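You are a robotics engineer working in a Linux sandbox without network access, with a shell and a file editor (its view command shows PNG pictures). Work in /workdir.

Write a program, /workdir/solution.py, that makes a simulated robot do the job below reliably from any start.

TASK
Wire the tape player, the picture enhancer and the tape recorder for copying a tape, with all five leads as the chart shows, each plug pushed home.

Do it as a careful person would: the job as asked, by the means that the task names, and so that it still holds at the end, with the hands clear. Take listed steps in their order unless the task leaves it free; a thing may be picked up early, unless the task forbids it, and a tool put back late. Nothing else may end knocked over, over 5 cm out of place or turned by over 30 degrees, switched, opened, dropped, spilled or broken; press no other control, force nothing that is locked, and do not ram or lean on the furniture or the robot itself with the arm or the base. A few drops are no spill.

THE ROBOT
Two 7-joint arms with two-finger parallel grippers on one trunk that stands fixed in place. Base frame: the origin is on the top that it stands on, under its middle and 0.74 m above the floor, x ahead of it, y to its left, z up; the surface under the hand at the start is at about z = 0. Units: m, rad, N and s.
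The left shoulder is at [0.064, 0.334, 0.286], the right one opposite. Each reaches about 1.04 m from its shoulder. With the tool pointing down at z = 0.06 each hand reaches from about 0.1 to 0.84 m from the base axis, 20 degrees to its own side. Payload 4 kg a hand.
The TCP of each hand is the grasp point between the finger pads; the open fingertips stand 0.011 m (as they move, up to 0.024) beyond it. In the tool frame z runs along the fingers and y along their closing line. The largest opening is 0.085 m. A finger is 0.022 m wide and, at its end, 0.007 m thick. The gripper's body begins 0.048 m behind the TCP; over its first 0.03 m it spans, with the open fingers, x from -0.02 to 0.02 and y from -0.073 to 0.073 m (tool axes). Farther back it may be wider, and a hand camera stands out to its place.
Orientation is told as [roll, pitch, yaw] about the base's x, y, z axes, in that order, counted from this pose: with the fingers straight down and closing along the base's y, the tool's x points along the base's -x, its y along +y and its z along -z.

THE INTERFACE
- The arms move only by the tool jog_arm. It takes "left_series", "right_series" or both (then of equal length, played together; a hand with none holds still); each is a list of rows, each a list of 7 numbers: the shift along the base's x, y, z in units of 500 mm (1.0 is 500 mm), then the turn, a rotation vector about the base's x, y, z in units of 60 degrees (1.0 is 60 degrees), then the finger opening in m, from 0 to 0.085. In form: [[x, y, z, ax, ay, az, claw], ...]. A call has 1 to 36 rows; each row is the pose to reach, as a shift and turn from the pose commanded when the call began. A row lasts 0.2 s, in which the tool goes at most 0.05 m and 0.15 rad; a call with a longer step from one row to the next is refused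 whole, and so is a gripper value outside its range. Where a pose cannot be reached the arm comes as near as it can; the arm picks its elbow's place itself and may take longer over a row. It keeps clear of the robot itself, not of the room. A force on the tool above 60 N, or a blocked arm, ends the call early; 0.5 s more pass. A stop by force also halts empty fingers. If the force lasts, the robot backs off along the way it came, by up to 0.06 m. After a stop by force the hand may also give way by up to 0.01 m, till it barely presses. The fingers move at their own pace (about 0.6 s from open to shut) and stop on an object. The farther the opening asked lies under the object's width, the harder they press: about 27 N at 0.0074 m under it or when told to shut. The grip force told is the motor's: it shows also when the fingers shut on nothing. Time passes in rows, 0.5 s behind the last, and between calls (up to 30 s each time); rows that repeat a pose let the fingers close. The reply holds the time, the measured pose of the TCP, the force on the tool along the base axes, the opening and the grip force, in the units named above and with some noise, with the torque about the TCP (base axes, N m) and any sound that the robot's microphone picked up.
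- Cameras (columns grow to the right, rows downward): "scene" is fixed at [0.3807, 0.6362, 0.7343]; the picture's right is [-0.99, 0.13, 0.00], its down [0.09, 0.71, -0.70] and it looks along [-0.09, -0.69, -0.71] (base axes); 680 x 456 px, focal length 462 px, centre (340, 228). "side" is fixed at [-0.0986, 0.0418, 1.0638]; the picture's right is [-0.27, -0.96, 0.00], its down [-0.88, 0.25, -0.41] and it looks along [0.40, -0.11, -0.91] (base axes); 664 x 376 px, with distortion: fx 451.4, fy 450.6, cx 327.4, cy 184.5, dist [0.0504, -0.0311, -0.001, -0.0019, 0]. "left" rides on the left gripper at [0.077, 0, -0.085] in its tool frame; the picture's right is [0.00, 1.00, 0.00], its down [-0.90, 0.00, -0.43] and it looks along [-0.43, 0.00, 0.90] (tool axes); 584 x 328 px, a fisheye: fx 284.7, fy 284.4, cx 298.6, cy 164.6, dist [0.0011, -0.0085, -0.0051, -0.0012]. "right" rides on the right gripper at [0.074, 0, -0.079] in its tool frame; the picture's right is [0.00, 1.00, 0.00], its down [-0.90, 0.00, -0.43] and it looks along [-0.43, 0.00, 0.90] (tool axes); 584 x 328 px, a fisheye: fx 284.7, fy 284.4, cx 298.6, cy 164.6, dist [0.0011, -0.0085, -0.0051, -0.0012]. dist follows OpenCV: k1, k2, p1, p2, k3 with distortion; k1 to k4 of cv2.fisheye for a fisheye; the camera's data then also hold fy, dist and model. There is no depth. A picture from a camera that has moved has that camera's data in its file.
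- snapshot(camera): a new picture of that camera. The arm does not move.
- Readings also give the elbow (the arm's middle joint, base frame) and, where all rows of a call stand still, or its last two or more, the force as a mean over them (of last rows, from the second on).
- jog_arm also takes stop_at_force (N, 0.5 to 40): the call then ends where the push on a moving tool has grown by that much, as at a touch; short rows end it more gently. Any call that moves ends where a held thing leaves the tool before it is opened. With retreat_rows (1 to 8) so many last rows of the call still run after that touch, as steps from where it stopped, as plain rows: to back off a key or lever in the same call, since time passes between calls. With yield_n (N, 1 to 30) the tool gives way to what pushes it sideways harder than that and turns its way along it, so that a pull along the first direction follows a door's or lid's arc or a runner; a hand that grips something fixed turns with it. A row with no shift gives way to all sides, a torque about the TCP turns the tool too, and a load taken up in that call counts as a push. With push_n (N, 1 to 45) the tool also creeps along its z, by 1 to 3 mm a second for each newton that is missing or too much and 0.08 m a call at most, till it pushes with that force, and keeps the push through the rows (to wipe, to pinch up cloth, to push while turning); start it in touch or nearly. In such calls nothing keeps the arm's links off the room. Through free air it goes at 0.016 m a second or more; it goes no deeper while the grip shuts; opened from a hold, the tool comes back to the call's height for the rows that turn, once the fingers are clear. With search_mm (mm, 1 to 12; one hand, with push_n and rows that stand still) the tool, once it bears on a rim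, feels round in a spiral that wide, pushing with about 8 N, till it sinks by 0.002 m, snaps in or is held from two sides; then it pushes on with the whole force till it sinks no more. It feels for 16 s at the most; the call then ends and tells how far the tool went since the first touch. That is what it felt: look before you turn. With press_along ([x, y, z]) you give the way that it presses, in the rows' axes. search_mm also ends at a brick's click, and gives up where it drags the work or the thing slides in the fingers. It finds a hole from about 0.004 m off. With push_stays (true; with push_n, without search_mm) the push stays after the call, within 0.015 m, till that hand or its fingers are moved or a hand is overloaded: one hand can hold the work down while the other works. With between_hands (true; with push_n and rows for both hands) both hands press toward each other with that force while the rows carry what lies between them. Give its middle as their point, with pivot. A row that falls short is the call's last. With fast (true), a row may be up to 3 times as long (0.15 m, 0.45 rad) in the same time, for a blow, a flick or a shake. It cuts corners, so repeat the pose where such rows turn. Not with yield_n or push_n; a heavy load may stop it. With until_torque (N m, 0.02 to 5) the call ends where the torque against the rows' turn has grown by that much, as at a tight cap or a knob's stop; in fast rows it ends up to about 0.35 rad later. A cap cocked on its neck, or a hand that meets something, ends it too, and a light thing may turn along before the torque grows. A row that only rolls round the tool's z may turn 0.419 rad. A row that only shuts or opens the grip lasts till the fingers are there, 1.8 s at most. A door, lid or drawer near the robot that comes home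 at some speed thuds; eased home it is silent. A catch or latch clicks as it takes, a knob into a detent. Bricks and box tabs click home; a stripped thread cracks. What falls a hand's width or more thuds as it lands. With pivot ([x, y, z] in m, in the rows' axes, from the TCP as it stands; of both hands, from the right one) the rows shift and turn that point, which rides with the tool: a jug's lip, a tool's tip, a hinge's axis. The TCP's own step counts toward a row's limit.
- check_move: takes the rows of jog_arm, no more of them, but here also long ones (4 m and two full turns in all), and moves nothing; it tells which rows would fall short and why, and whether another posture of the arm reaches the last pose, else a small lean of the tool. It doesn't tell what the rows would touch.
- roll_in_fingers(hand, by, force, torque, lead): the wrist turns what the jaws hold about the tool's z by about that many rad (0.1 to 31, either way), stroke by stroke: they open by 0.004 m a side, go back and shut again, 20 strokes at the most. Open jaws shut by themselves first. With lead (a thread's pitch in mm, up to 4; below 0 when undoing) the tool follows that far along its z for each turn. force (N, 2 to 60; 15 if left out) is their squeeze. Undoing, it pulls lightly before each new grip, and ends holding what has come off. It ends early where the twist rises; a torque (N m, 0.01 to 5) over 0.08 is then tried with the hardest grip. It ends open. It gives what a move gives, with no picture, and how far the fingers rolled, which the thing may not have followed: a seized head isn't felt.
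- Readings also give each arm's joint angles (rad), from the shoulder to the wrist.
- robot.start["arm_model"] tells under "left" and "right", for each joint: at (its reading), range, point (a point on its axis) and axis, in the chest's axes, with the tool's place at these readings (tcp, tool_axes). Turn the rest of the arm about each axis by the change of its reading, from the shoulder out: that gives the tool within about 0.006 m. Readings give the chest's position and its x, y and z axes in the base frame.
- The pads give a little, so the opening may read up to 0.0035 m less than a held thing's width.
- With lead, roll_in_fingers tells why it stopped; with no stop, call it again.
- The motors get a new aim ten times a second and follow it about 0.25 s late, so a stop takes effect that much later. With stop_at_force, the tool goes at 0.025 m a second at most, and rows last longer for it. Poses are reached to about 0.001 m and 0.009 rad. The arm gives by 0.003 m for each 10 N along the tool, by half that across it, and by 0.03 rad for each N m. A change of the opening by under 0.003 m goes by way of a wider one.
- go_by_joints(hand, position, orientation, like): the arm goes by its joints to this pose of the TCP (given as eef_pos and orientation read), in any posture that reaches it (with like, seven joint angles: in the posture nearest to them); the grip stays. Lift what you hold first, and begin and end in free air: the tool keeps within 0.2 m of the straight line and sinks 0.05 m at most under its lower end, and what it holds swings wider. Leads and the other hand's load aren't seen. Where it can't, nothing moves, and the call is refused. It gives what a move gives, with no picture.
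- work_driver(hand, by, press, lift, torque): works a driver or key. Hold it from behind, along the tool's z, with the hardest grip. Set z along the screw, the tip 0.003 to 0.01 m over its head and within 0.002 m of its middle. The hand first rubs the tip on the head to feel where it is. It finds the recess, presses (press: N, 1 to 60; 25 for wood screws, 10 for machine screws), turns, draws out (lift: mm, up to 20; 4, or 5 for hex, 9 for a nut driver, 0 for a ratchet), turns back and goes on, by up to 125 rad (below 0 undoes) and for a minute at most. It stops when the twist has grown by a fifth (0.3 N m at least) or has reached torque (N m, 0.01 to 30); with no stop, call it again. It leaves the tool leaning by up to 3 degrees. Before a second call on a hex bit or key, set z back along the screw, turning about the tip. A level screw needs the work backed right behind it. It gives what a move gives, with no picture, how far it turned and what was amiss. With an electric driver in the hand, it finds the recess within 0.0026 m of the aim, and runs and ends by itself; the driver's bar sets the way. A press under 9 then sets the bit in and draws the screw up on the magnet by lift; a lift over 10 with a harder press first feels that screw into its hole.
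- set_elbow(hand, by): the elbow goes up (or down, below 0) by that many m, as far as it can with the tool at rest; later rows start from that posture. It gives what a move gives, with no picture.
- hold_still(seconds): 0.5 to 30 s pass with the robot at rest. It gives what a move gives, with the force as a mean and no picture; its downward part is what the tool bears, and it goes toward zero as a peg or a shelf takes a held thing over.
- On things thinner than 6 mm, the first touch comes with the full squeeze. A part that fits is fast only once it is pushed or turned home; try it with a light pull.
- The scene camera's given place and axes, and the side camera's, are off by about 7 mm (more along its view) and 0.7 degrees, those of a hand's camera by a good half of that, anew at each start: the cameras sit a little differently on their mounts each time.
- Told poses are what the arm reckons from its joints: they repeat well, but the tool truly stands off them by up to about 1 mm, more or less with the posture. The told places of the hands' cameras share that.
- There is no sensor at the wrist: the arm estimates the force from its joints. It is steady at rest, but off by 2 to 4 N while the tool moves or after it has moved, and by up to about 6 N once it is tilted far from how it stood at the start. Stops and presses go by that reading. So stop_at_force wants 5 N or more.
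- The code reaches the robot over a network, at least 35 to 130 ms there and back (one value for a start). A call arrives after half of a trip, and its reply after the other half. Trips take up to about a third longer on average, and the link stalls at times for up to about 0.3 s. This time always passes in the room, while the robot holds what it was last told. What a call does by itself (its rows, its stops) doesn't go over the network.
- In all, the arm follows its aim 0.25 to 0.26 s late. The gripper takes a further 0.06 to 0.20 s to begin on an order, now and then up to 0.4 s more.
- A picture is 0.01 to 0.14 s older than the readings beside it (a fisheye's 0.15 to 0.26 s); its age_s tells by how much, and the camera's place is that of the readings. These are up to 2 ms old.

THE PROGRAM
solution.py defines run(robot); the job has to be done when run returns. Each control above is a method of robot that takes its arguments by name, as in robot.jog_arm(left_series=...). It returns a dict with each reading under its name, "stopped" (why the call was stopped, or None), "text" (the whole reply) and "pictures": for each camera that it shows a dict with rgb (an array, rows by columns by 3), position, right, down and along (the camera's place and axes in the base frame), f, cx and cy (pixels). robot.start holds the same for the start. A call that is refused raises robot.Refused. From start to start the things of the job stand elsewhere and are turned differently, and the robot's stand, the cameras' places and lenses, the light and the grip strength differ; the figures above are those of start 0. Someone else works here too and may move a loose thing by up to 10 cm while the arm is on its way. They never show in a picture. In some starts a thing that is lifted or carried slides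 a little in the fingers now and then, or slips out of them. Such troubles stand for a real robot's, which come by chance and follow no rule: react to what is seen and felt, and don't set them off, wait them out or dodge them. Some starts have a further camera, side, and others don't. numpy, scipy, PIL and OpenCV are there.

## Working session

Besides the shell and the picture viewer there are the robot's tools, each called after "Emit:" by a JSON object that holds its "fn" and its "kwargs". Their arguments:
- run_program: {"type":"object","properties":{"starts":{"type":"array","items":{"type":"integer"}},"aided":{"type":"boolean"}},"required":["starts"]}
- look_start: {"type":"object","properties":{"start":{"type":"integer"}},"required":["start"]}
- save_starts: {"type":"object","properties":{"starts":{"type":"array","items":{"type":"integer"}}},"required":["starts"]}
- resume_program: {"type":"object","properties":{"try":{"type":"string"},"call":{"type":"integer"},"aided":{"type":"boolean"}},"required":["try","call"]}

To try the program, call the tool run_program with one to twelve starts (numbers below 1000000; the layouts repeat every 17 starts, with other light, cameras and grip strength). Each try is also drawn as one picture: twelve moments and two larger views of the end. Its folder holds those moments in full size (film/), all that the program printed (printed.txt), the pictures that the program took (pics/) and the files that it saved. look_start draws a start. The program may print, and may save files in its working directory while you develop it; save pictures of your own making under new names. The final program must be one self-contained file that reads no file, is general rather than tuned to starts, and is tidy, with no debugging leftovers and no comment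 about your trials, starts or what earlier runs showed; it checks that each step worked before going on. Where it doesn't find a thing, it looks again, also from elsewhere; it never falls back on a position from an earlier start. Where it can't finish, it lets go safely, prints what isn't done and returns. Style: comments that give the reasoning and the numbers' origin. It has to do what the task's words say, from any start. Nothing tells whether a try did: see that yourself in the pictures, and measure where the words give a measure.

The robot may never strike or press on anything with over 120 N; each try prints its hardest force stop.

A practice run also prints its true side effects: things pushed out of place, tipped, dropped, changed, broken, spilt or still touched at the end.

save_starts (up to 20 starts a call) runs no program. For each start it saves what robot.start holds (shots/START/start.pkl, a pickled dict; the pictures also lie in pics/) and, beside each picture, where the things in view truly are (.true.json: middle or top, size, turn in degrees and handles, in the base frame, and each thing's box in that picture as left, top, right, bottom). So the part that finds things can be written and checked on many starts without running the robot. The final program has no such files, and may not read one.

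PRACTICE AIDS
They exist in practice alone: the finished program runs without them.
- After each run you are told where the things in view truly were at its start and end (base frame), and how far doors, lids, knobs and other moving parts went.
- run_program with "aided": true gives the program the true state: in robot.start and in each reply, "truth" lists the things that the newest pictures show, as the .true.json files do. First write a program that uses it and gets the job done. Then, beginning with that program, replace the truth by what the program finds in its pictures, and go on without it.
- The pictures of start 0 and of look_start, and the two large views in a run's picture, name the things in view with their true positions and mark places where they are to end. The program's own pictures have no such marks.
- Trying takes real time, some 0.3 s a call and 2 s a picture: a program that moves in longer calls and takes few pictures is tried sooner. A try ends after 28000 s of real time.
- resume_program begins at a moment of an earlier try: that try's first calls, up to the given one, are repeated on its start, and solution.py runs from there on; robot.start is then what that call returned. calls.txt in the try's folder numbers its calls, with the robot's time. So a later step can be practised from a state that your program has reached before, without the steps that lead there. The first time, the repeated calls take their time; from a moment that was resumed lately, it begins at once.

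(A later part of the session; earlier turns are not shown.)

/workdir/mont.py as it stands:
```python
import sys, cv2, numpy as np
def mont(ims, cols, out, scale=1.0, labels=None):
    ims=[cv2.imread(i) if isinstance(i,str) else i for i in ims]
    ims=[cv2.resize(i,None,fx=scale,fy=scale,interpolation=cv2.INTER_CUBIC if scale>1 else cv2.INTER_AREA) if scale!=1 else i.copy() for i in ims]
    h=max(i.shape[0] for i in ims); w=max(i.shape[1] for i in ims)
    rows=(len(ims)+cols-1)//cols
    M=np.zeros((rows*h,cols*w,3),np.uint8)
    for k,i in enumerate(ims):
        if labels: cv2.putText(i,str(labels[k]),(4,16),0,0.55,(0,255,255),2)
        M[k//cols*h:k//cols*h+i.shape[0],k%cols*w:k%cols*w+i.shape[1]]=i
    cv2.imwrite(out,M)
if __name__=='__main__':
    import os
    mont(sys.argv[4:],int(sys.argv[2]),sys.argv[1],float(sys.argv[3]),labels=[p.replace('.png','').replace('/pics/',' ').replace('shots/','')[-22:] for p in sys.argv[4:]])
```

View /workdir/tmp/a.png

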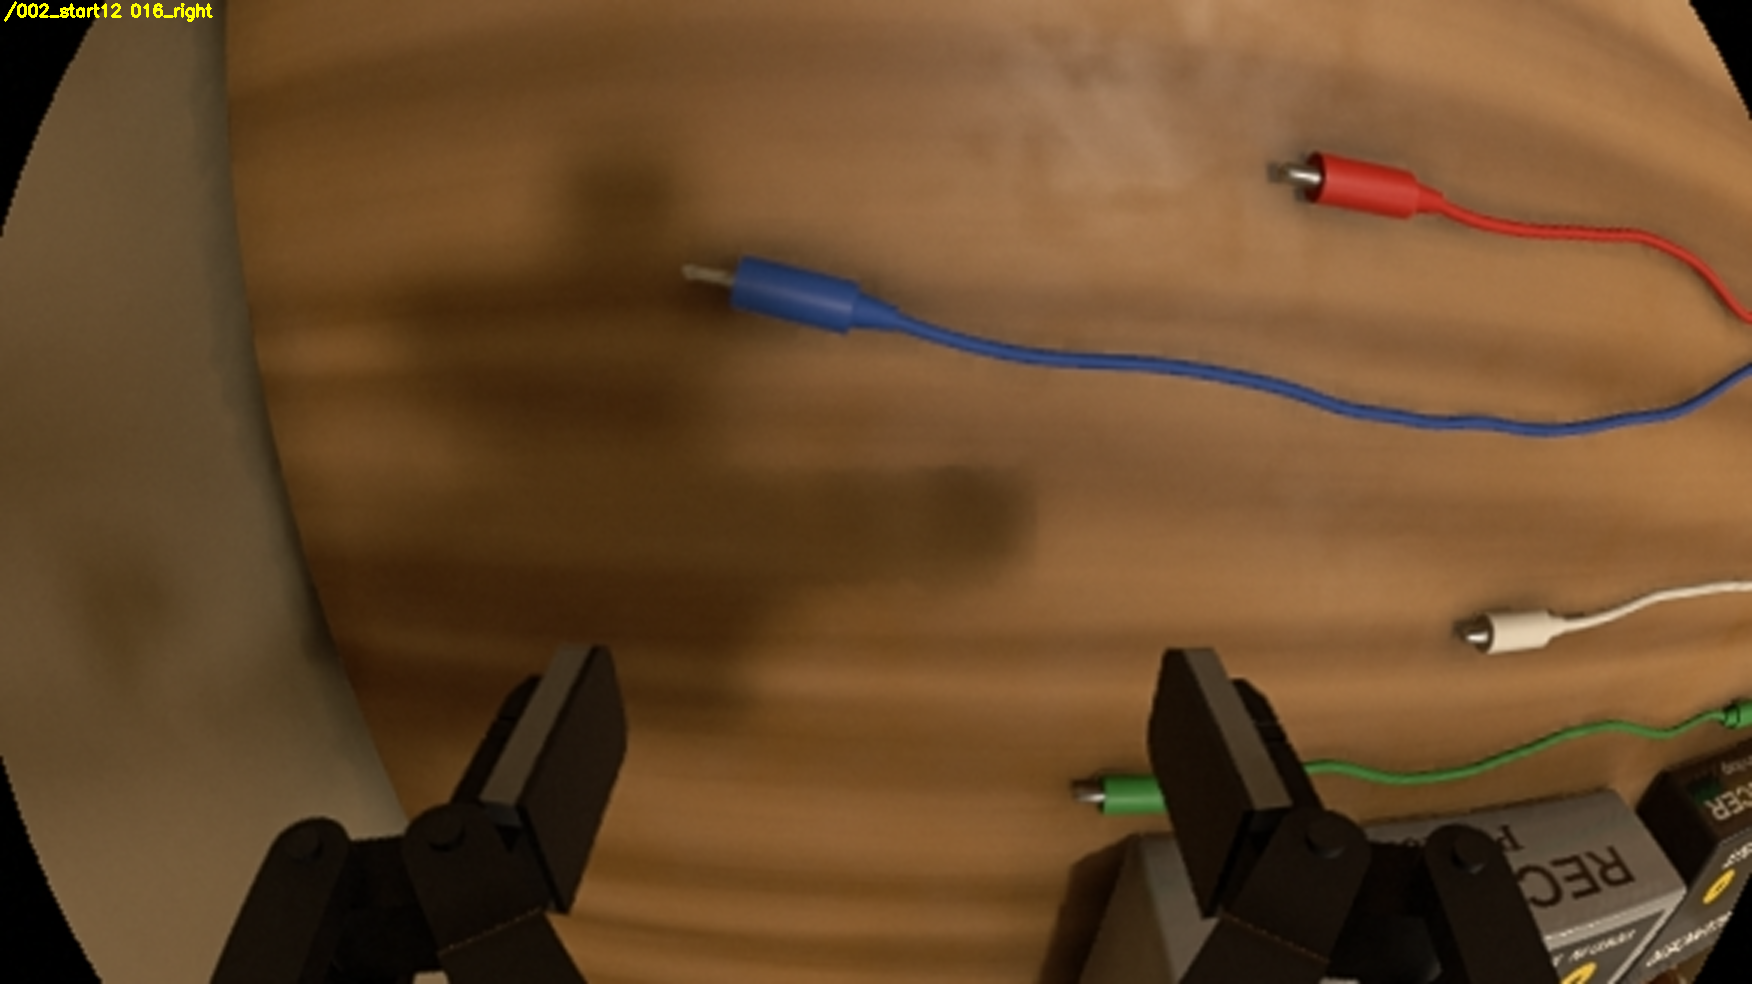

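View /workdir/tmp/b.png

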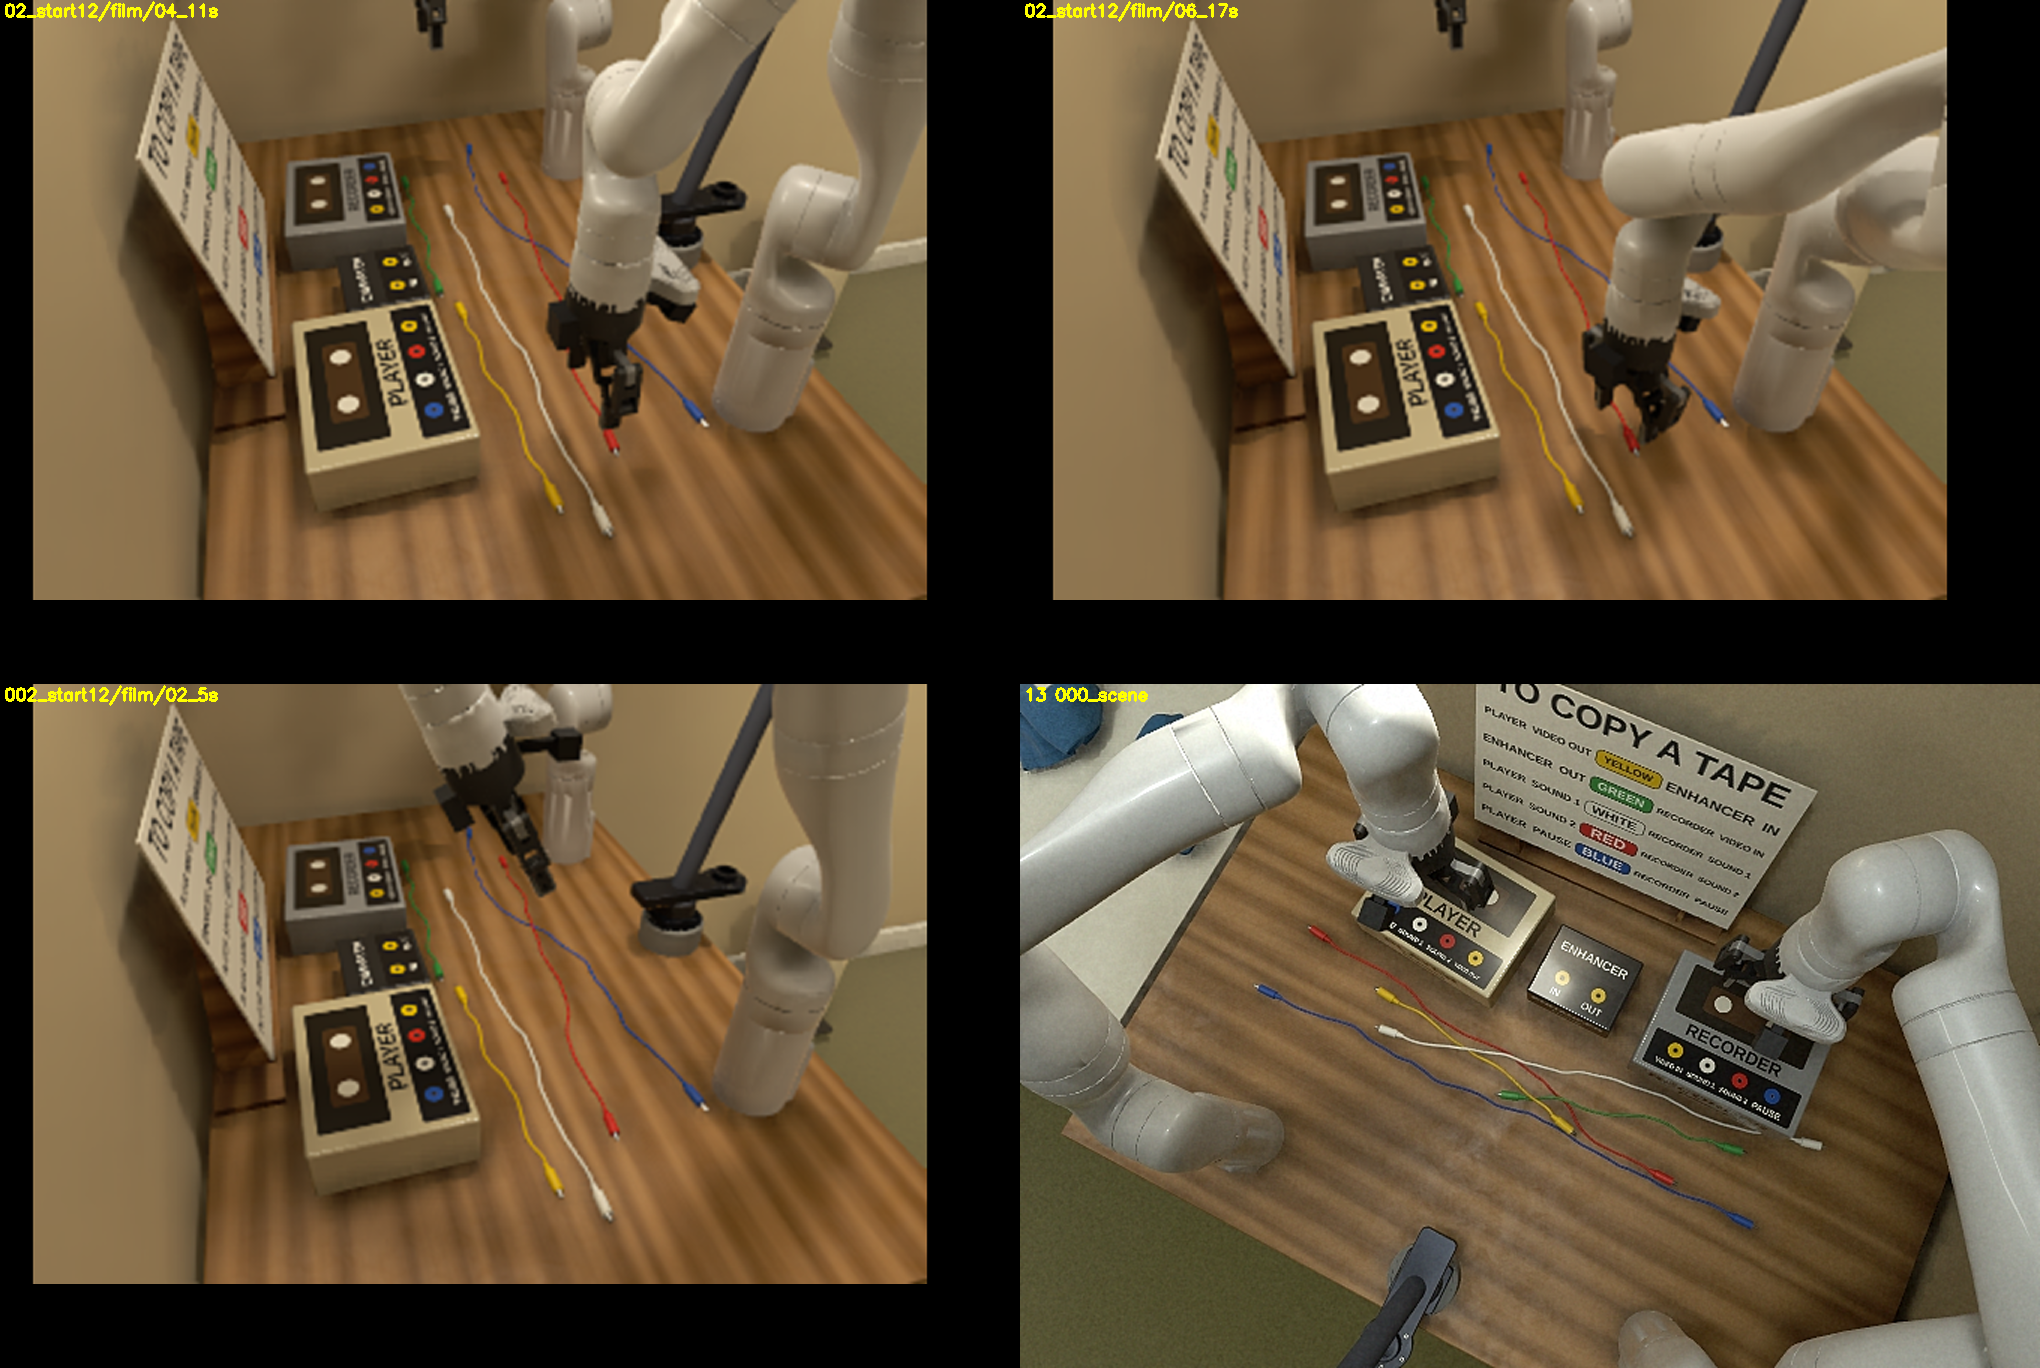

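```bash
cd /workdir; cat > k0.py <<'E'
import pickle, numpy as np
from scipy.spatial.transform import Rotation as Rot
np.set_printoptions(precision=4,suppress=True,linewidth=160)
def fk(m,q):
    R=np.eye(3);t=np.zeros(3);P=[];A=[]
    for i in range(7):
        p=np.array(m['point'][i]);a=np.array(m['axis'][i]);a/=np.linalg.norm(a)
        P.append(R@p+t);A.append(R@a)
        Ri=Rot.from_rotvec(a*(q[i]-m['at'][i])).as_matrix()
        t=R@(p-Ri@p)+t;R=R@Ri
    return np.array(P),np.array(A),R@m['tcp']+t,R@np.array(m['tool_axes']).T
if __name__=='__main__':
  for s in (12,0):
    st=pickle.load(open(f'shots/{s}/start.pkl','rb'))
    for h in('left','right'):
        P,A,p,R=fk(st['arm_model'][h],np.zeros(7))
        print(np.c_[P,A]);print(p,R.ravel())
  st=pickle.load(open(f'shots/12/start.pkl','rb'))
  log=pickle.load(open('runs/002_start12/log.pkl','rb'))
  for h in('left','right'):
    m=st['arm_model'][h];q=np.array(st[h+'_joint angles'])
    for r in log:
        q1=np.array(r[h+'_joint angles'])
        if np.abs(q1-q).max()<0.01: continue
        _,_,p0,R0=fk(m,q);_,_,p1,R1=fk(m,q1)
        rv=Rot.from_matrix(R1@R0.T).as_rotvec();qq=q.copy()
        for s in np.linspace(0,1,60):
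          for _ in range(2):
            P,A,p,R=fk(m,qq)
            J=np.r_[np.cross(A,p-P).T,A.T]
            e=np.r_[p0+s*(p1-p0)-p,Rot.from_matrix(Rot.from_rotvec(rv*s).as_matrix()@R0@R.T).as_rotvec()]
            qq+=np.linalg.pinv(J)@e
        print(h,p1+st['chest position']-r[h+'_eef_pos'],'pinv err',qq-q1)
        q=q1
E
python3 k0.py
```

```text
[[ 0.06    0.33   -0.1283  0.      0.     -1.    ]
 [ 0.06    0.3354  0.     -0.      1.      0.    ]
 [ 0.06    0.3418  0.2104 -0.0001 -0.      1.    ]
 [ 0.06    0.3354  0.4208  0.      1.     -0.    ]
 [ 0.06    0.3291  0.6292 -0.0001  0.0001  1.    ]
 [ 0.06    0.3289  0.7351 -0.0001  1.     -0.0001]
 [ 0.06    0.3287  0.9025 -0.      0.      1.    ]]
[0.06   0.3287 1.0446] [-1.      0.0001 -0.     -0.0001 -1.      0.     -0.      0.      1.    ]
[[ 0.06   -0.33   -0.1283  0.      0.      1.    ]
 [ 0.06   -0.3354 -0.     -0.      1.      0.    ]
 [ 0.06   -0.3418  0.2104  0.0001 -0.     -1.    ]
 [ 0.06   -0.3354  0.4208 -0.      1.      0.    ]
 [ 0.06   -0.329   0.6292  0.0001  0.0001 -1.    ]
 [ 0.06   -0.3289  0.7351 -0.      1.      0.0001]
 [ 0.0599 -0.3287  0.9026  0.0001  0.0001 -1.    ]]
[ 0.0599 -0.3287  1.0446] [-1.      0.     -0.0001 -0.     -1.     -0.0001 -0.0001 -0.0001  1.    ]
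[[ 0.06    0.33   -0.1283  0.      0.     -1.    ]
 [ 0.06    0.3354 -0.     -0.      1.      0.    ]
 [ 0.06    0.3418  0.2104 -0.     -0.      1.    ]
 [ 0.0599  0.3354  0.4207 -0.0001  1.      0.    ]
 [ 0.0599  0.329   0.6292 -0.      0.      1.    ]
 [ 0.0599  0.3289  0.7351  0.      1.      0.    ]
 [ 0.0599  0.3287  0.9025  0.0001  0.      1.    ]]
[0.0599 0.3287 1.0446] [-1.     -0.0001  0.0001  0.0001 -1.      0.      0.0001  0.      1.    ]
[[ 0.06   -0.33   -0.1283  0.      0.      1.    ]
 [ 0.06   -0.3354  0.     -0.0001  1.      0.    ]
 [ 0.06   -0.3418  0.2104  0.0001 -0.     -1.    ]
 [ 0.0599 -0.3354  0.4208 -0.0001  1.     -0.    ]
 [ 0.06   -0.329   0.6293 -0.     -0.0001 -1.    ]
 [ 0.06   -0.3288  0.7352 -0.      1.     -0.    ]
 [ 0.0599 -0.3287  0.9027  0.0001 -0.0001 -1.    ]]
[ 0.0599 -0.3287  1.0447] [-1.     -0.     -0.0001  0.     -1.      0.0001 -0.0002  0.0001  1.    ]
left [-0.0002  0.     -0.0002] pinv err [ 0.007  -0.0004  0.0072  0.0001 -0.0004  0.      0.0004]
left [ 0.0001 -0.0003  0.0006] pinv err [ 0.0012 -0.0005  0.002   0.     -0.0006 -0.      0.0009]
left [ 0.0003  0.0008 -0.0005] pinv err [ 0.0072 -0.0028  0.0108  0.0002 -0.008  -0.0024  0.0079]
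left [-0.0007 -0.0003  0.0004] pinv err [ 0.0013 -0.0005  0.002   0.     -0.0016 -0.0005  0.0016]
left [-0.0001  0.0004 -0.0002] pinv err [-0.0058  0.0016 -0.0074 -0.0002  0.0044  0.0008 -0.0049]
left [ 0.0003 -0.0002 -0.0003] pinv err [ 0.719  -0.6046  1.2695  0.0208 -0.9525 -0.7267  1.2178]
left [ 0.0007 -0.0004  0.0002] pinv err [ 0.0035  0.0776 -0.0685  0.0001  0.0053  0.0969 -0.0421]
left [-0.0003 -0.0003 -0.    ] pinv err [ 0.0038  0.0131 -0.0099  0.0001  0.0055  0.0142 -0.0118]
right [0.0004 0.0001 0.0001] pinv err [ 0.0069  0.0078 -0.0026  0.      0.0071  0.0038 -0.0109]
right [-0.0002 -0.0003 -0.0001] pinv err [ 0.0164  0.044  -0.0275  0.0001  0.0295  0.0393 -0.0543]
right [-0.0004 -0.0003  0.    ] pinv err [-0.0007  0.0034 -0.0036 -0.      0.0025  0.0036 -0.0038]
```

```bash
cd /workdir; mkdir -p src exp; cat > exp/base.py <<'E'
import numpy as np, pickle, cv2, time
from scipy.spatial.transform import Rotation as Rot
np.set_printoptions(precision=4,suppress=True,linewidth=160)
R0=np.diag([-1.,1,-1])
Rx=lambda a:Rot.from_euler('x',a,degrees=True).as_matrix()
Ry=lambda a:Rot.from_euler('y',a,degrees=True).as_matrix()
Rz=lambda a:Rot.from_euler('z',a,degrees=True).as_matrix()
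class X:
    def __init__(s,robot):
        s.robot=robot; st=robot.start; s.r=st
        s.cmd={h:list(s.pose(h)) for h in('left','right')}
        s.g={h:(0.085 if st[h+'_finger_gap']>0.08 else st[h+'_finger_gap'] if st[h+'_grip_force']<3 else 0.) for h in('left','right')}
        s.log=[]
    def pose(s,h): return np.array(s.r[h+'_eef_pos']),Rot.from_euler('xyz',s.r[h+'_orientation']).as_matrix()@R0
    def show(s,h,r):
        skip=('chest','elbow','allow','time','left_','right_')
        print(r['time'],h,r[h+'_eef_pos'],r[h+'_orientation'],'F',r[h+'_wrist_force'],'gap',r[h+'_finger_gap'],r[h+'_grip_force'],'q',r[h+'_joint angles'],[l for l in r['text'].split('\n') if not any(k in l for k in skip)])
    def go(s,h,p=None,R=None,g=None,v=0.04,hold=2,**kw):
        p0,Rc=s.cmd[h]
        if p is None:p=p0
        if R is None:R=Rc
        if g is not None: s.g[h]=g
        d=np.array(p)-p0; rv=Rot.from_matrix(R@Rc.T).as_rotvec()
        n=int(max(1,np.ceil(np.linalg.norm(d)/v),np.ceil(np.linalg.norm(rv)/0.14)))
        rows=[list(d*k/n/0.5)+list(rv*k/n/np.radians(60))+[s.g[h]] for k in list(range(1,n+1))+[n]*hold]
        r=s.robot.jog_arm(**{h+'_series':rows},**kw); s.cmd[h]=[np.array(p),R]; s.r=r
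        if r['stopped'] or 'out of reach' in r['text'] or 'push_n' in kw: s.cmd[h]=list(s.pose(h))
        s.show(h,r)
        return r
    def gj(s,h,p,R,like=None):
        kw={} if like is None else {'like':[float(v) for v in like]}
        r=s.robot.go_by_joints(hand=h,position=[float(v) for v in p],orientation=Rot.from_matrix(R@R0).as_euler('xyz').tolist(),**kw)
        s.r=r; s.cmd[h]=[np.array(p),R]; s.show(h,r); return r
    def snap(s,c,tag=''):
        r=s.robot.snapshot(camera=c); p=r['pictures'][c]; p['tag']=tag; p['cam']=c; p['truth']=r.get('truth')
        p['poses']={h:s.pose(h) for h in('left','right')}; p['gap']={h:s.r[h+'_finger_gap'] for h in('left','right')}
        s.log.append(p); pickle.dump(s.log,open('log.pkl','wb')); return p
def look(cam,target,up,h='left'):
    """tool pose that puts the camera at cam looking at target; up = rough tool x direction"""
    a=np.array(target,float)-cam; a/=np.linalg.norm(a)
    y=np.cross(a,up); y/=np.linalg.norm(y); u=np.cross(y,a)
    C=np.c_[u,y,a]; R=C@Ry(25.5)
    return np.array(cam)-R@[0.076,0,-0.082],R
E
cat > exp/e1.py <<'E'
def run(robot):
    x=X(robot)
    x.go('left',[0.38,0.15,0.25],R0)
    x.go('right',[0.38,-0.2,0.33],Rz(90)@R0)
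    p,R=look([0.38,-0.13,0.36],[0.38,0.15,0.33],[0,0,-1]); 
    print(p,R)
    x.go('right',p,R)
    x.snap('right')
    x.go('left',None,Rz(90)@R0); x.snap('right')
    x.go('left',g=0.03,hold=5); x.snap('right')
    x.go('left',g=0.012,hold=5); x.snap('right');x.snap('left')
    x.go('right',[0.38,-0.25,0.33],Rz(90)@R0)
    x.go('left',[0.42,0.2,0.2],R0,g=0.085); x.snap('left')
    x.go('left',[0.47,0.2,0.11],R0); x.snap('left')
    x.go('left',[0.44,0.25,0.11],Ry(-35)@R0); x.snap('left')
    x.go('left',[0.42,0.2,0.2],R0)
    x.gj('left',[0.35,0.1,0.3],Rz(90)@R0)
    x.gj('left',[0.35,0.1,0.3],Rz(90)@R0,like=[1,0.5,0.5,1.5,-0.3,1.4,0.5])
    x.gj('left',[0.35,0.11,0.3],Rz(90)@R0,like=[1,0.5,0.5,1.5,-0.3,1.4,0.5])
    x.gj('left',[0.35,0.11,0.3],Rz(-90)@R0,like=[1,0.5,0.5,1.5,-0.3,1.4,-1.5])
    print(robot.check_move(left_series=[[-0.4,0.3,-0.5,0,0,0,0.08]])['text'])
    print(robot.check_move(left_series=[[0,-0.6,0,0,0,0,0.08]]))
    print(robot.check_move(left_series=[[-0.7,-0.22,0,0,0,0,0.08]])['text'])
    x.snap('scene');x.snap('side')
E
cat exp/base.py exp/e1.py > solution.py
```

```text
(no output)
```

Emit:
{"fn": "run_program", "kwargs": {"starts": [12], "aided": true}}

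```text
start 12: the program ran to its end; ended at 48 s after 28 calls; force stops 0; side effects: none; picture: runs/003_start12/film.png
truly, at the start (base frame, m): yellow lead middle [0.363, 0.226, 0.002]; yellow plug middle [0.353, 0.397, 0.007], turned 7.0 degrees; yellow plug middle [0.373, 0.054, 0.007], turned 8.0 degrees; green lead middle [0.388, -0.181, 0.002]; green plug middle [0.393, -0.009, 0.007], turned 3.0 degrees; green plug middle [0.382, -0.352, 0.007], turned 2.0 degrees; white lead middle [0.318, 0.107, 0.002]; white plug middle [0.312, 0.438, 0.007], turned 8.0 degrees; white plug middle [0.325, -0.225, 0.006], turned 2.0 degrees; red lead middle [0.221, 0.012, 0.003]; red plug middle [0.258, 0.341, 0.006], turned -4.0 degrees; red plug middle [0.192, -0.317, 0.006], turned 177.0 degrees; blue lead middle [0.2, -0.066, 0.002]; blue plug middle [0.136, 0.328, 0.007], turned 12.0 degrees; blue plug middle [0.225, -0.457, 0.006], turned -14.0 degrees; tape player middle [0.518, 0.22, 0.038], turned -90.0 degrees
truly, at the end (base frame, m): yellow lead middle [0.363, 0.226, 0.002]; yellow plug middle [0.353, 0.397, 0.007], turned 7.0 degrees; yellow plug middle [0.373, 0.054, 0.007], turned 8.0 degrees; green lead middle [0.388, -0.181, 0.002]; green plug middle [0.393, -0.009, 0.007], turned 3.0 degrees; green plug middle [0.382, -0.352, 0.007], turned 2.0 degrees; white lead middle [0.318, 0.107, 0.002]; white plug middle [0.312, 0.438, 0.007], turned 8.0 degrees; white plug middle [0.325, -0.225, 0.006], turned 2.0 degrees; red lead middle [0.221, 0.012, 0.003]; red plug middle [0.258, 0.341, 0.006], turned -4.0 degrees; red plug middle [0.192, -0.317, 0.006], turned 177.0 degrees; blue lead middle [0.2, -0.066, 0.002]; blue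 plug middle [0.136, 0.328, 0.007], turned 12.0 degrees; blue plug middle [0.225, -0.457, 0.006], turned -14.0 degrees; picture enhancer middle [0.48, 0.006, 0.03], turned -90.0 degrees
006], [0.354, 0.375, 0.006]], 'top_z': 0.006}, {'name': 'yellow plug', 'centre': [0.353, 0.397, 0.007], 'size': [0.013, 0.013, 0.048], 'yaw': 7.0, 'tilt': 90, 'foot_top_z': [0.0, 0.013]}, {'name': 'yellow plug', 'centre': [0.373, 0.054, 0.007], 'size': [0.013, 0.013, 0.048], 'yaw': 8.0, 'tilt': 90, 'foot_top_z': [0.0, 0.013]}, {'name': 'green lead', 'centre': [0.388, -0.181, 0.002], 'corners': [[0.383, -0.33, 0.006], [0.383, -0.33, 0.006], [0.393, -0.031, 0.006], [0.393, -0.031, 0.006]], 'top_z': 0.006}, {'name': 'green plug', 'centre': [0.393, -0.009, 0.007], 'size': [0.013, 0.013, 0.048], 'yaw': 3.0, 'tilt': 90, 'foot_top_z': [0.0, 0.013]}, {'name': 'green plug', 'centre': [0.382, -0.352, 0.007], 'size': [0.013, 0.013, 0.048], 'yaw': 2.0, 'tilt': 90, 'foot_top_z': [0.0, 0.013]}, {'name': 'white lead', 'centre': [0.318, 0.107, 0.002], 'corners': [[0.312, 0.417, 0.006], [0.324, -0.203, 0.006], [0.324, -0.203, 0.006], [0.312, 0.417, 0.006]], 'top_z': 0.006}, {'name': 'white plug', 'centre': [0.312, 0.438, 0.007], 'size': [0.013, 0.013, 0.048], 'yaw': 8.0, 'tilt': 90, 'foot_top_z': [0.0, 0.013]}, {'name': 'white plug', 'centre': [0.325, -0.225, 0.006], 'size': [0.013, 0.013, 0.048], 'yaw': 2.0, 'tilt': 90, 'foot_top_z': [-0.001, 0.013]}, {'name': 'red lead', 'centre': [0.221, 0.012, 0.003], 'corners': [[0.193, -0.296, 0.006], [0.193, -0.296, 0.006], [0.256, 0.319, 0.006], [0.256, 0.319, 0.006]], 'top_z': 0.006}, {'name': 'red plug', 'centre': [0.258, 0.341, 0.006], 'size': [0.013, 0.013, 0.048], 'yaw': -4.0, 'tilt': 90, 'foot_top_z': [-0.001, 0.014]}, {'name': 'red plug', 'centre': [0.192,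 -0.317, 0.006], 'size': [0.013, 0.013, 0.048], 'yaw': 177.0, 'tilt': 90, 'foot_top_z': [-0.001, 0.014]}, {'name': 'blue lead', 'centre': [0.2, -0.066, 0.002], 'corners': [[0.139, 0.304, 0.006], [0.231, -0.434, 0.006], [0.231, -0.434, 0.006], [0.139, 0.304, 0.006]], 'top_z': 0.006}, {'name': 'blue plug', 'centre': [0.136, 0.328, 0.007], 'size': [0.013, 0.013, 0.052], 'yaw': 12.0, 'tilt': 90, 'foot_top_z': [0.0, 0.013]}, {'name': 'blue plug', 'centre': [0.225, -0.457, 0.006], 'size': [0.013, 0.013, 0.052], 'yaw': -14.0, 'tilt': 90, 'foot_top_z': [-0.001, 0.014]}, {'name': 'picture enhancer', 'centre': [0.48, 0.006, 0.03], 'size': [0.14, 0.12, 0.06], 'yaw': -90.0, 'tilt': 0, 'foot_top_z': [0.0, 0.06]}], 'pictures': {}}
left hand would fall short: row 1 (row 1: the arm would meet the robot's body; short by 0.036 m and 0.0 rad; no clear posture reaches the last pose from here)
```

```bash
cd /workdir; d=$(ls -d runs/* | tail -1); ls $d/pics; head -12 $d/printed.txt; python3 mont.py tmp/a.png 2 1.7 $(ls $d/pics/*.png | grep -v 000_ | head -8)
```

```text
000_left.json
000_left.png
000_right.json
000_right.png
000_scene.json
000_scene.png
000_side.json
000_side.png
005_right.json
005_right.png
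008_right.json
008_right.png
010_right.json
010_right.png
012_right.json
012_right.png
013_left.json
013_left.png
017_left.json
017_left.png
020_left.json
020_left.png
022_left.json
022_left.png
034_scene.json
034_scene.png
035_side.json
035_side.png
1.6 left [0.3797, 0.1503, 0.2498] [0.0, -0.003, 0.002] F [1.5, -0.7, 1.0] gap 0.0851 0.0 q [-0.105, 0.288, -0.778, 1.808, 0.223, 1.133, 2.391] []
5.1 right [0.3776, -0.1995, 0.3285] [0.0, -0.002, 1.55] F [0.5, -0.5, 0.0] gap 0.0851 0.1 q [-0.365, 1.08, -2.192, 1.677, 0.941, 2.047, 3.06] []
[ 0.38   -0.0203  0.3817] [[ 0.     -1.      0.    ]
 [-0.5242  0.      0.8516]
 [-0.8516  0.     -0.5242]]
7.7 right [0.3781, -0.0195, 0.3805] [0.018, -1.021, 1.541] F [1.4, 0.9, -3.3] gap 0.0851 0.0 q [-0.379, 1.487, -2.463, 1.976, 1.283, 1.325, 2.908] []
11.2 left [0.3799, 0.1498, 0.2497] [0.0, 0.0, 1.571] F [0.2, 0.5, -1.1] gap 0.0851 0.1 q [0.127, 0.237, -0.469, 1.812, 0.119, 1.121, 0.934] []
13.8 left [0.38, 0.1498, 0.2496] [0.0, 0.0, 1.569] F [0.8, 0.5, -0.6] gap 0.0308 0.1 q [0.127, 0.237, -0.469, 1.812, 0.119, 1.119, 0.935] []
15.9 left [0.38, 0.1498, 0.2496] [0.0, 0.0, 1.571] F [0.9, 0.1, -0.6] gap 0.0115 0.0 q [0.127, 0.237, -0.469, 1.812, 0.119, 1.119, 0.935] []
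18.4 right [0.3765, -0.22, 0.3347] [-0.003, -0.129, 1.548] F [-0.2, 0.8, -0.7] gap 0.0851 0.0 q [-0.459, 1.161, -2.342, 1.724, 0.946, 2.049, 3.056] ['right hand out of reach, approached as far as the arm can: row 8 (row 8: joint 6, 7 at its end (1 is at the shoulder); short by 0.03 m and 0.122 rad)']
21.8 left [0.4199, 0.1993, 0.1998] [0.0, 0.004, 0.0] F [2.0, 0.8, 0.6] gap 0.0848 0.0 q [-0.211, 0.401, -0.749, 1.852, 0.318, 1.014, 2.471] []
23.5 left [0.4703, 0.1999, 0.11] [0.0, 0.004, 0.0] F [0.8, 1.8, 0.7] gap 0.0848 0.0 q [-0.119, 0.634, -0.63, 1.829, 0.485, 0.841, 2.389] []
```

View /workdir/tmp/a.png

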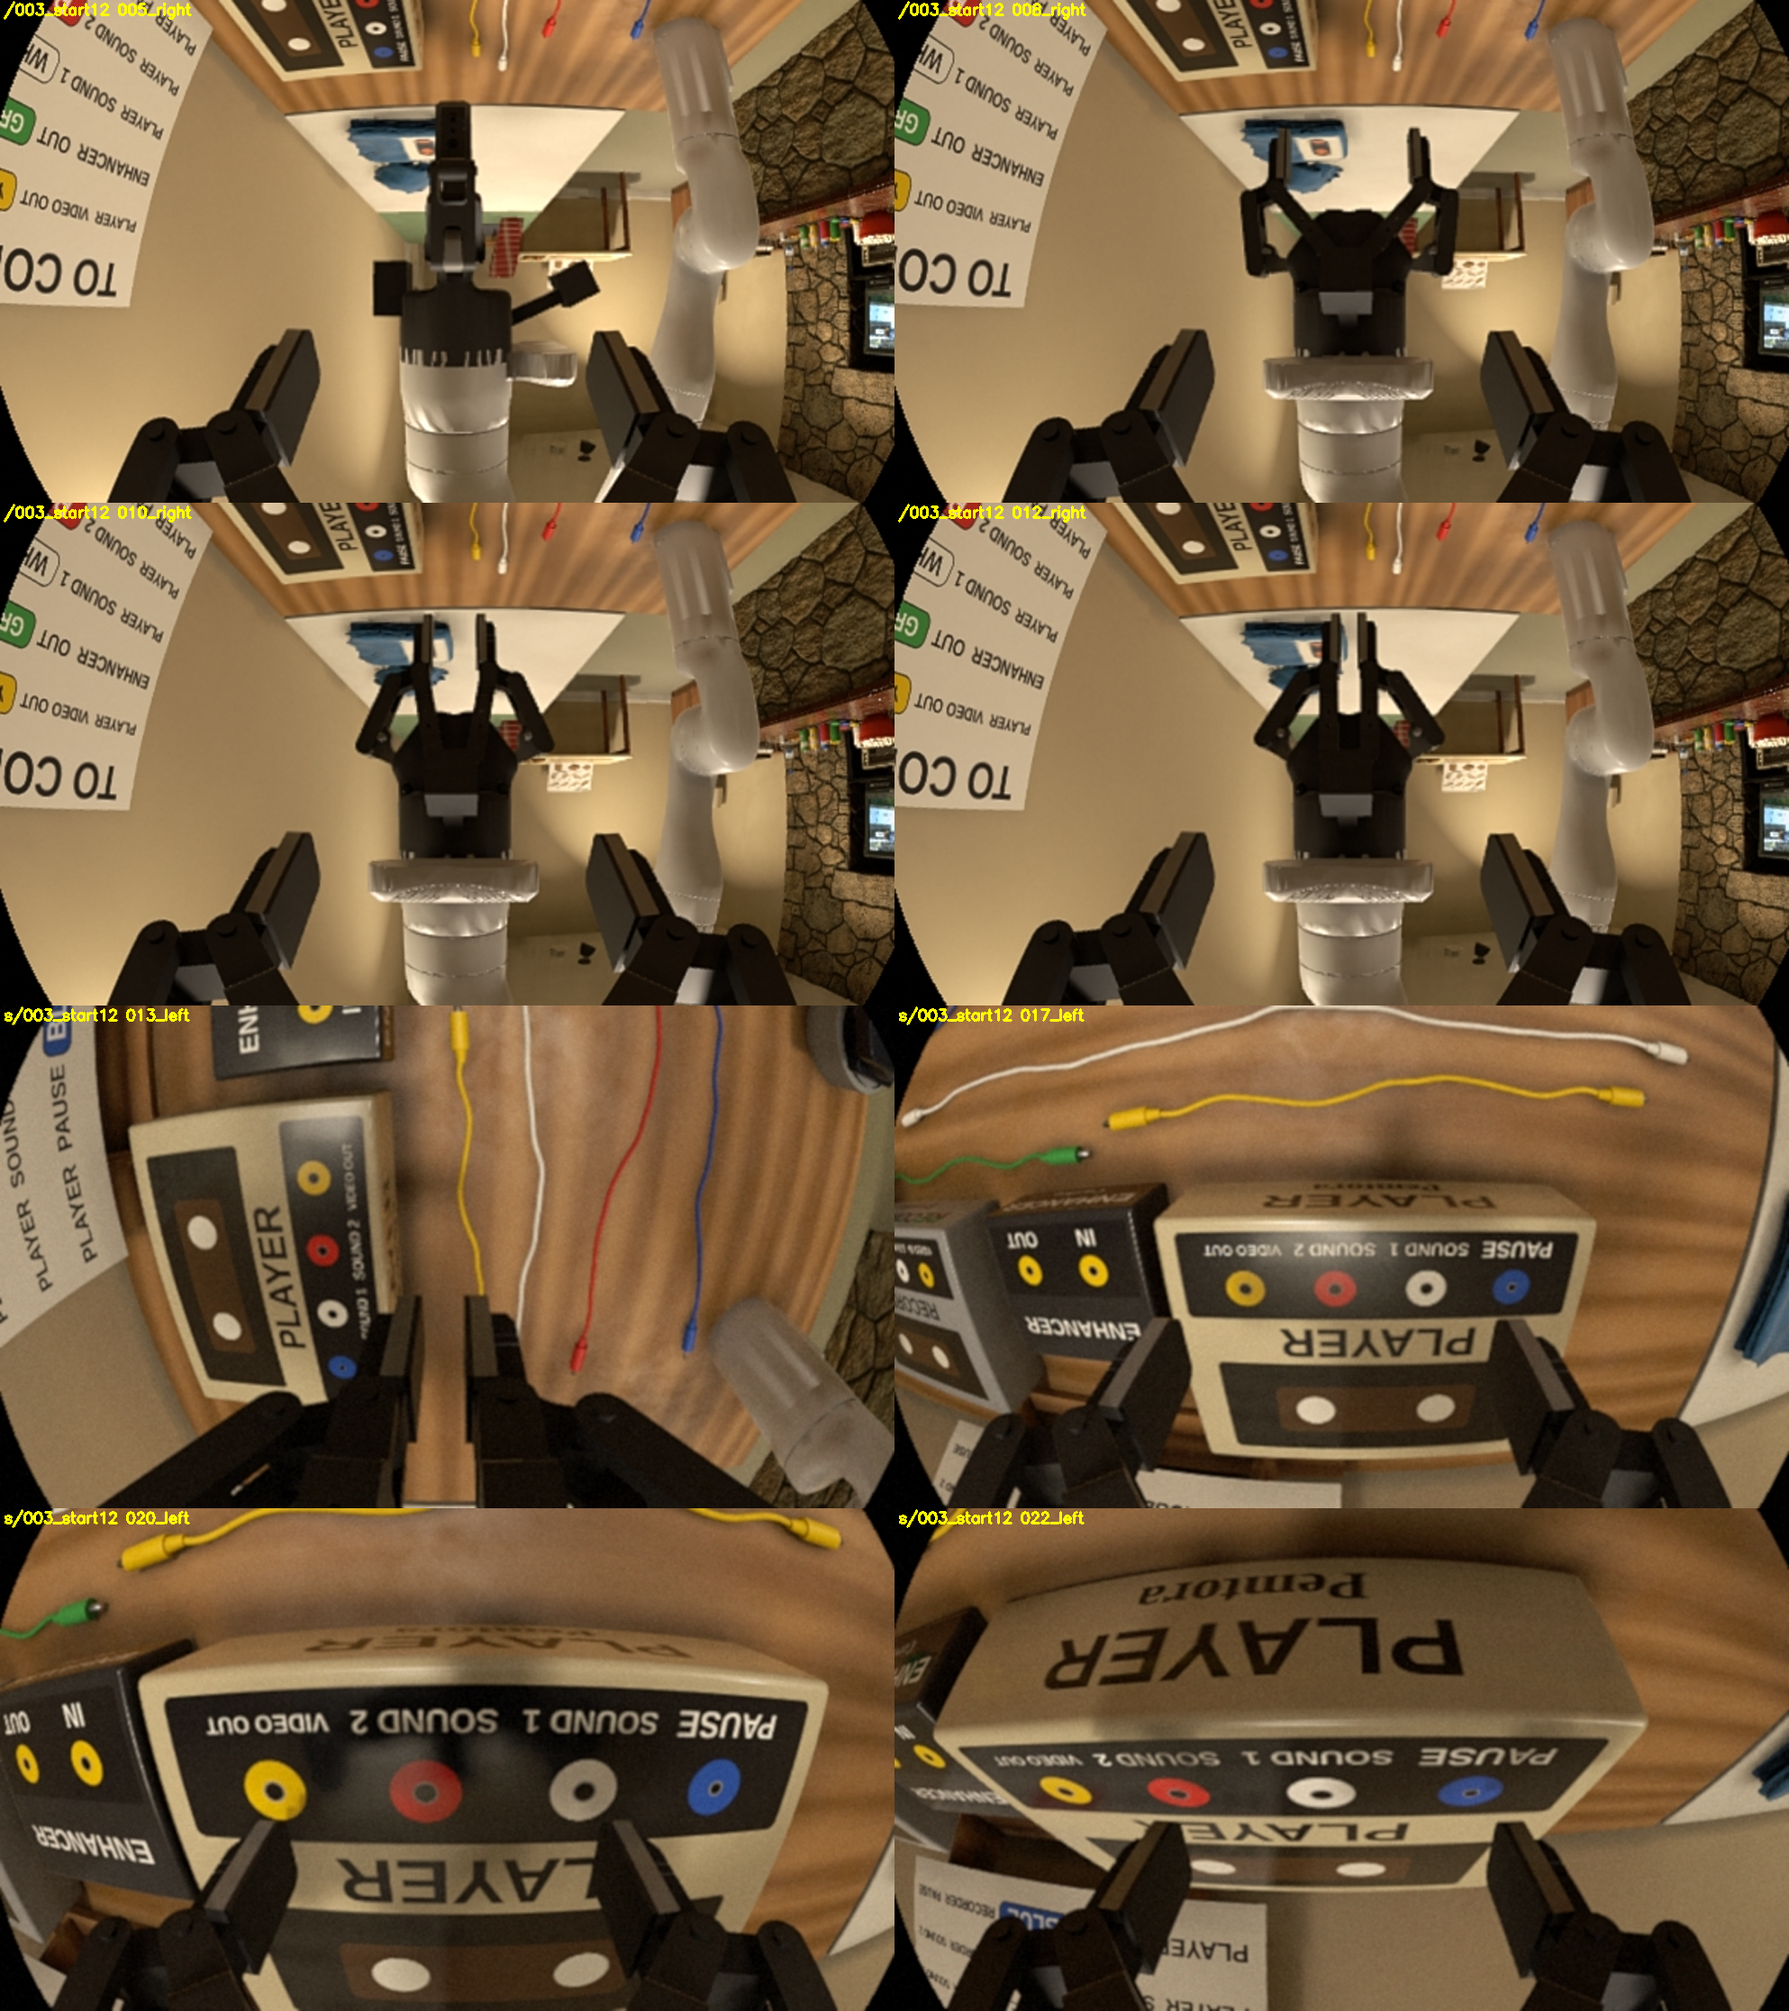

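```bash
cd /workdir; d=runs/003_start12; sed -n 13,21p $d/printed.txt | cut -c1-420; cat $d/calls.txt | tail -12 | tr '\n' ';'; cat > vis.py <<'E'
import numpy as np, cv2, pickle
from mont import mont
def project(p,P):
    d=np.asarray(P)-p['position']; x=d@p['right']; y=d@p['down']; z=d@p['along']
    if p.get('model')=='fisheye':
        r=np.hypot(x,y)+1e-12; t=np.arctan2(r,z); k=p['dist']; t=np.minimum(t,1.4);t2=t*t
        s=t*(1+t2*(k[0]+t2*(k[1]+t2*(k[2]+t2*k[3]))))/r; u,v=x*s,y*s
    else:
        u,v=x/z,y/z
        if 'dist' in p:
            k1,k2,p1,p2,k3=p['dist']; r2=u*u+v*v; s=1+r2*(k1+r2*(k2+r2*k3))
            u,v=u*s+2*p1*u*v+p2*(r2+2*u*u),v*s+p1*(r2+2*v*v)+2*p2*u*v
    return np.stack([p['f']*u+p['cx'],p.get('fy',p['f'])*v+p['cy']],-1)
def ortho(p,o,ex,ey,ur,vr,res,grid=None):
    U,V=np.meshgrid(np.arange(ur[0],ur[1],res),np.arange(vr[0],vr[1],res))
    uv=project(p,np.array(o)+U[...,None]*np.array(ex)+V[...,None]*np.array(ey)).astype(np.float32)
    im=cv2.remap(p['rgb'][...,::-1],uv[...,0],uv[...,1],cv2.INTER_CUBIC)
    if grid:
        ov=im.copy()
        for g in np.arange(np.ceil(ur[0]/grid),ur[1]/grid):
            c=int(round((g*grid-ur[0])/res)); cv2.line(ov,(c,0),(c,9999),(255,255,0),1); cv2.putText(im,'%d'%round(g*grid*1000),(c+2,12),0,0.4,(0,255,255),1)
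        for g in np.arange(np.ceil(vr[0]/grid),vr[1]/grid):
            c=int(round((g*grid-vr[0])/res)); cv2.line(ov,(0,c),(9999,c),(255,255,0),1); cv2.putText(im,'%d'%round(g*grid*1000),(2,c-2),0,0.4,(0,255,255),1)
        im=cv2.addWeighted(im,0.75,ov,0.25,0)
    return im
E
python3 -c "
from vis import *
L=pickle.load(open('$d/log.pkl','rb'))
ims=[]
for i,ax in((0,0),(1,1),(2,1)):
    p,R=L[i]['poses']['left']; im=ortho(L[i],p,R[:,ax],R[:,2],(-.1,.12),(-.25,.04),0.0004,0.02); ims.append((255*(im/255.)**0.6).astype(np.uint8))
ims.append(ortho(L[6],[0.518,0.22,0.075],[0,-1,0],[-1,0,0],(-.14,.14),(-.11,.11),0.0005,0.02))
ims.append(ortho(L[5],[0.518,0.22,0.075],[0,-1,0],[-1,0,0],(-.14,.14),(-.11,.11),0.0005,0.02))
ims.append(ortho(L[5],[0.48,0.006,0.06],[0,-1,0],[-1,0,0],(-.14,.14),(-.11,.11),0.0005,0.02))
mont(ims,3,'tmp/a.png')
"
```

```text
27.9 left [0.4417, 0.2491, 0.1101] [0.003, -0.606, 0.0] F [-1.3, 0.5, 0.5] gap 0.0848 0.1 q [-0.489, 1.068, -1.501, 2.529, 1.874, 1.419, 1.005] []
30.1 left [0.4207, 0.2001, 0.1996] [0.002, 0.0, 0.004] F [-0.5, 0.7, 0.4] gap 0.0848 0.1 q [-0.504, 0.963, -1.658, 1.847, 0.963, 1.485, 1.796] []
33.9 left [0.3499, 0.0995, 0.3001] [-0.001, -0.004, 1.569] F [0.8, 1.4, 1.9] gap 0.0848 0.1 q [0.159, 0.218, -0.63, 1.682, 0.138, 1.286, 0.756] []
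36.8 left [0.3498, 0.0997, 0.3] [0.0, -0.002, 1.569] F [-0.2, 0.8, 0.7] gap 0.0848 0.0 q [0.831, 0.164, 0.192, 1.703, -0.031, 1.279, 0.941] []
37.7 left [0.3496, 0.1101, 0.2997] [0.002, -0.002, 1.569] F [0.8, 1.5, 1.9] gap 0.0848 0.1 q [0.815, 0.15, 0.197, 1.723, -0.03, 1.276, 0.962] []
47.1 left [0.35, 0.1099, 0.2999] [0.002, 0.004, -1.574] F [1.4, 1.2, 0.1] gap 0.0848 0.0 q [1.424, 0.195, 0.941, 1.74, -0.161, 1.29, -2.016] []
left hand would fall short: row 1 (row 1: joint 4, 7 at its end (1 is at the shoulder); short by 0.1 m and 0.0 rad; no clear posture reaches the last pose from here; it does with the tool turned by [0.0, 0.524, 0.0] rad about the base axes)
{'stopped': None, 'text': 'left hand would fall short: row 1 (row 1: the arm would meet the other arm; short by 0.022 m and 0.0 rad; no clear posture reaches the last pose from here; it does with the tool turned by [0.0, -0.262, 0.0] rad about the base axes)', 'left hand would fall short': 'row 1 (row 1: the arm would meet the other arm; short by 0.022 m and 0.0 rad; no clear posture reaches the last pose from here; 
left hand would fall short: row 1 (row 1: the arm would meet the robot's body; short by 0.036 m and 0.0 rad; no clear posture reaches the last pose from here)
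17 27.9 s jog_arm;18 28.0 s snapshot;19 30.1 s jog_arm;20 33.9 s go_by_joints;21 36.8 s go_by_joints;22 37.7 s go_by_joints;23 47.1 s go_by_joints;24 47.2 s check_move;25 47.3 s check_move;26 47.5 s check_move;27 47.6 s snapshot;28 47.8 s snapshot;
```

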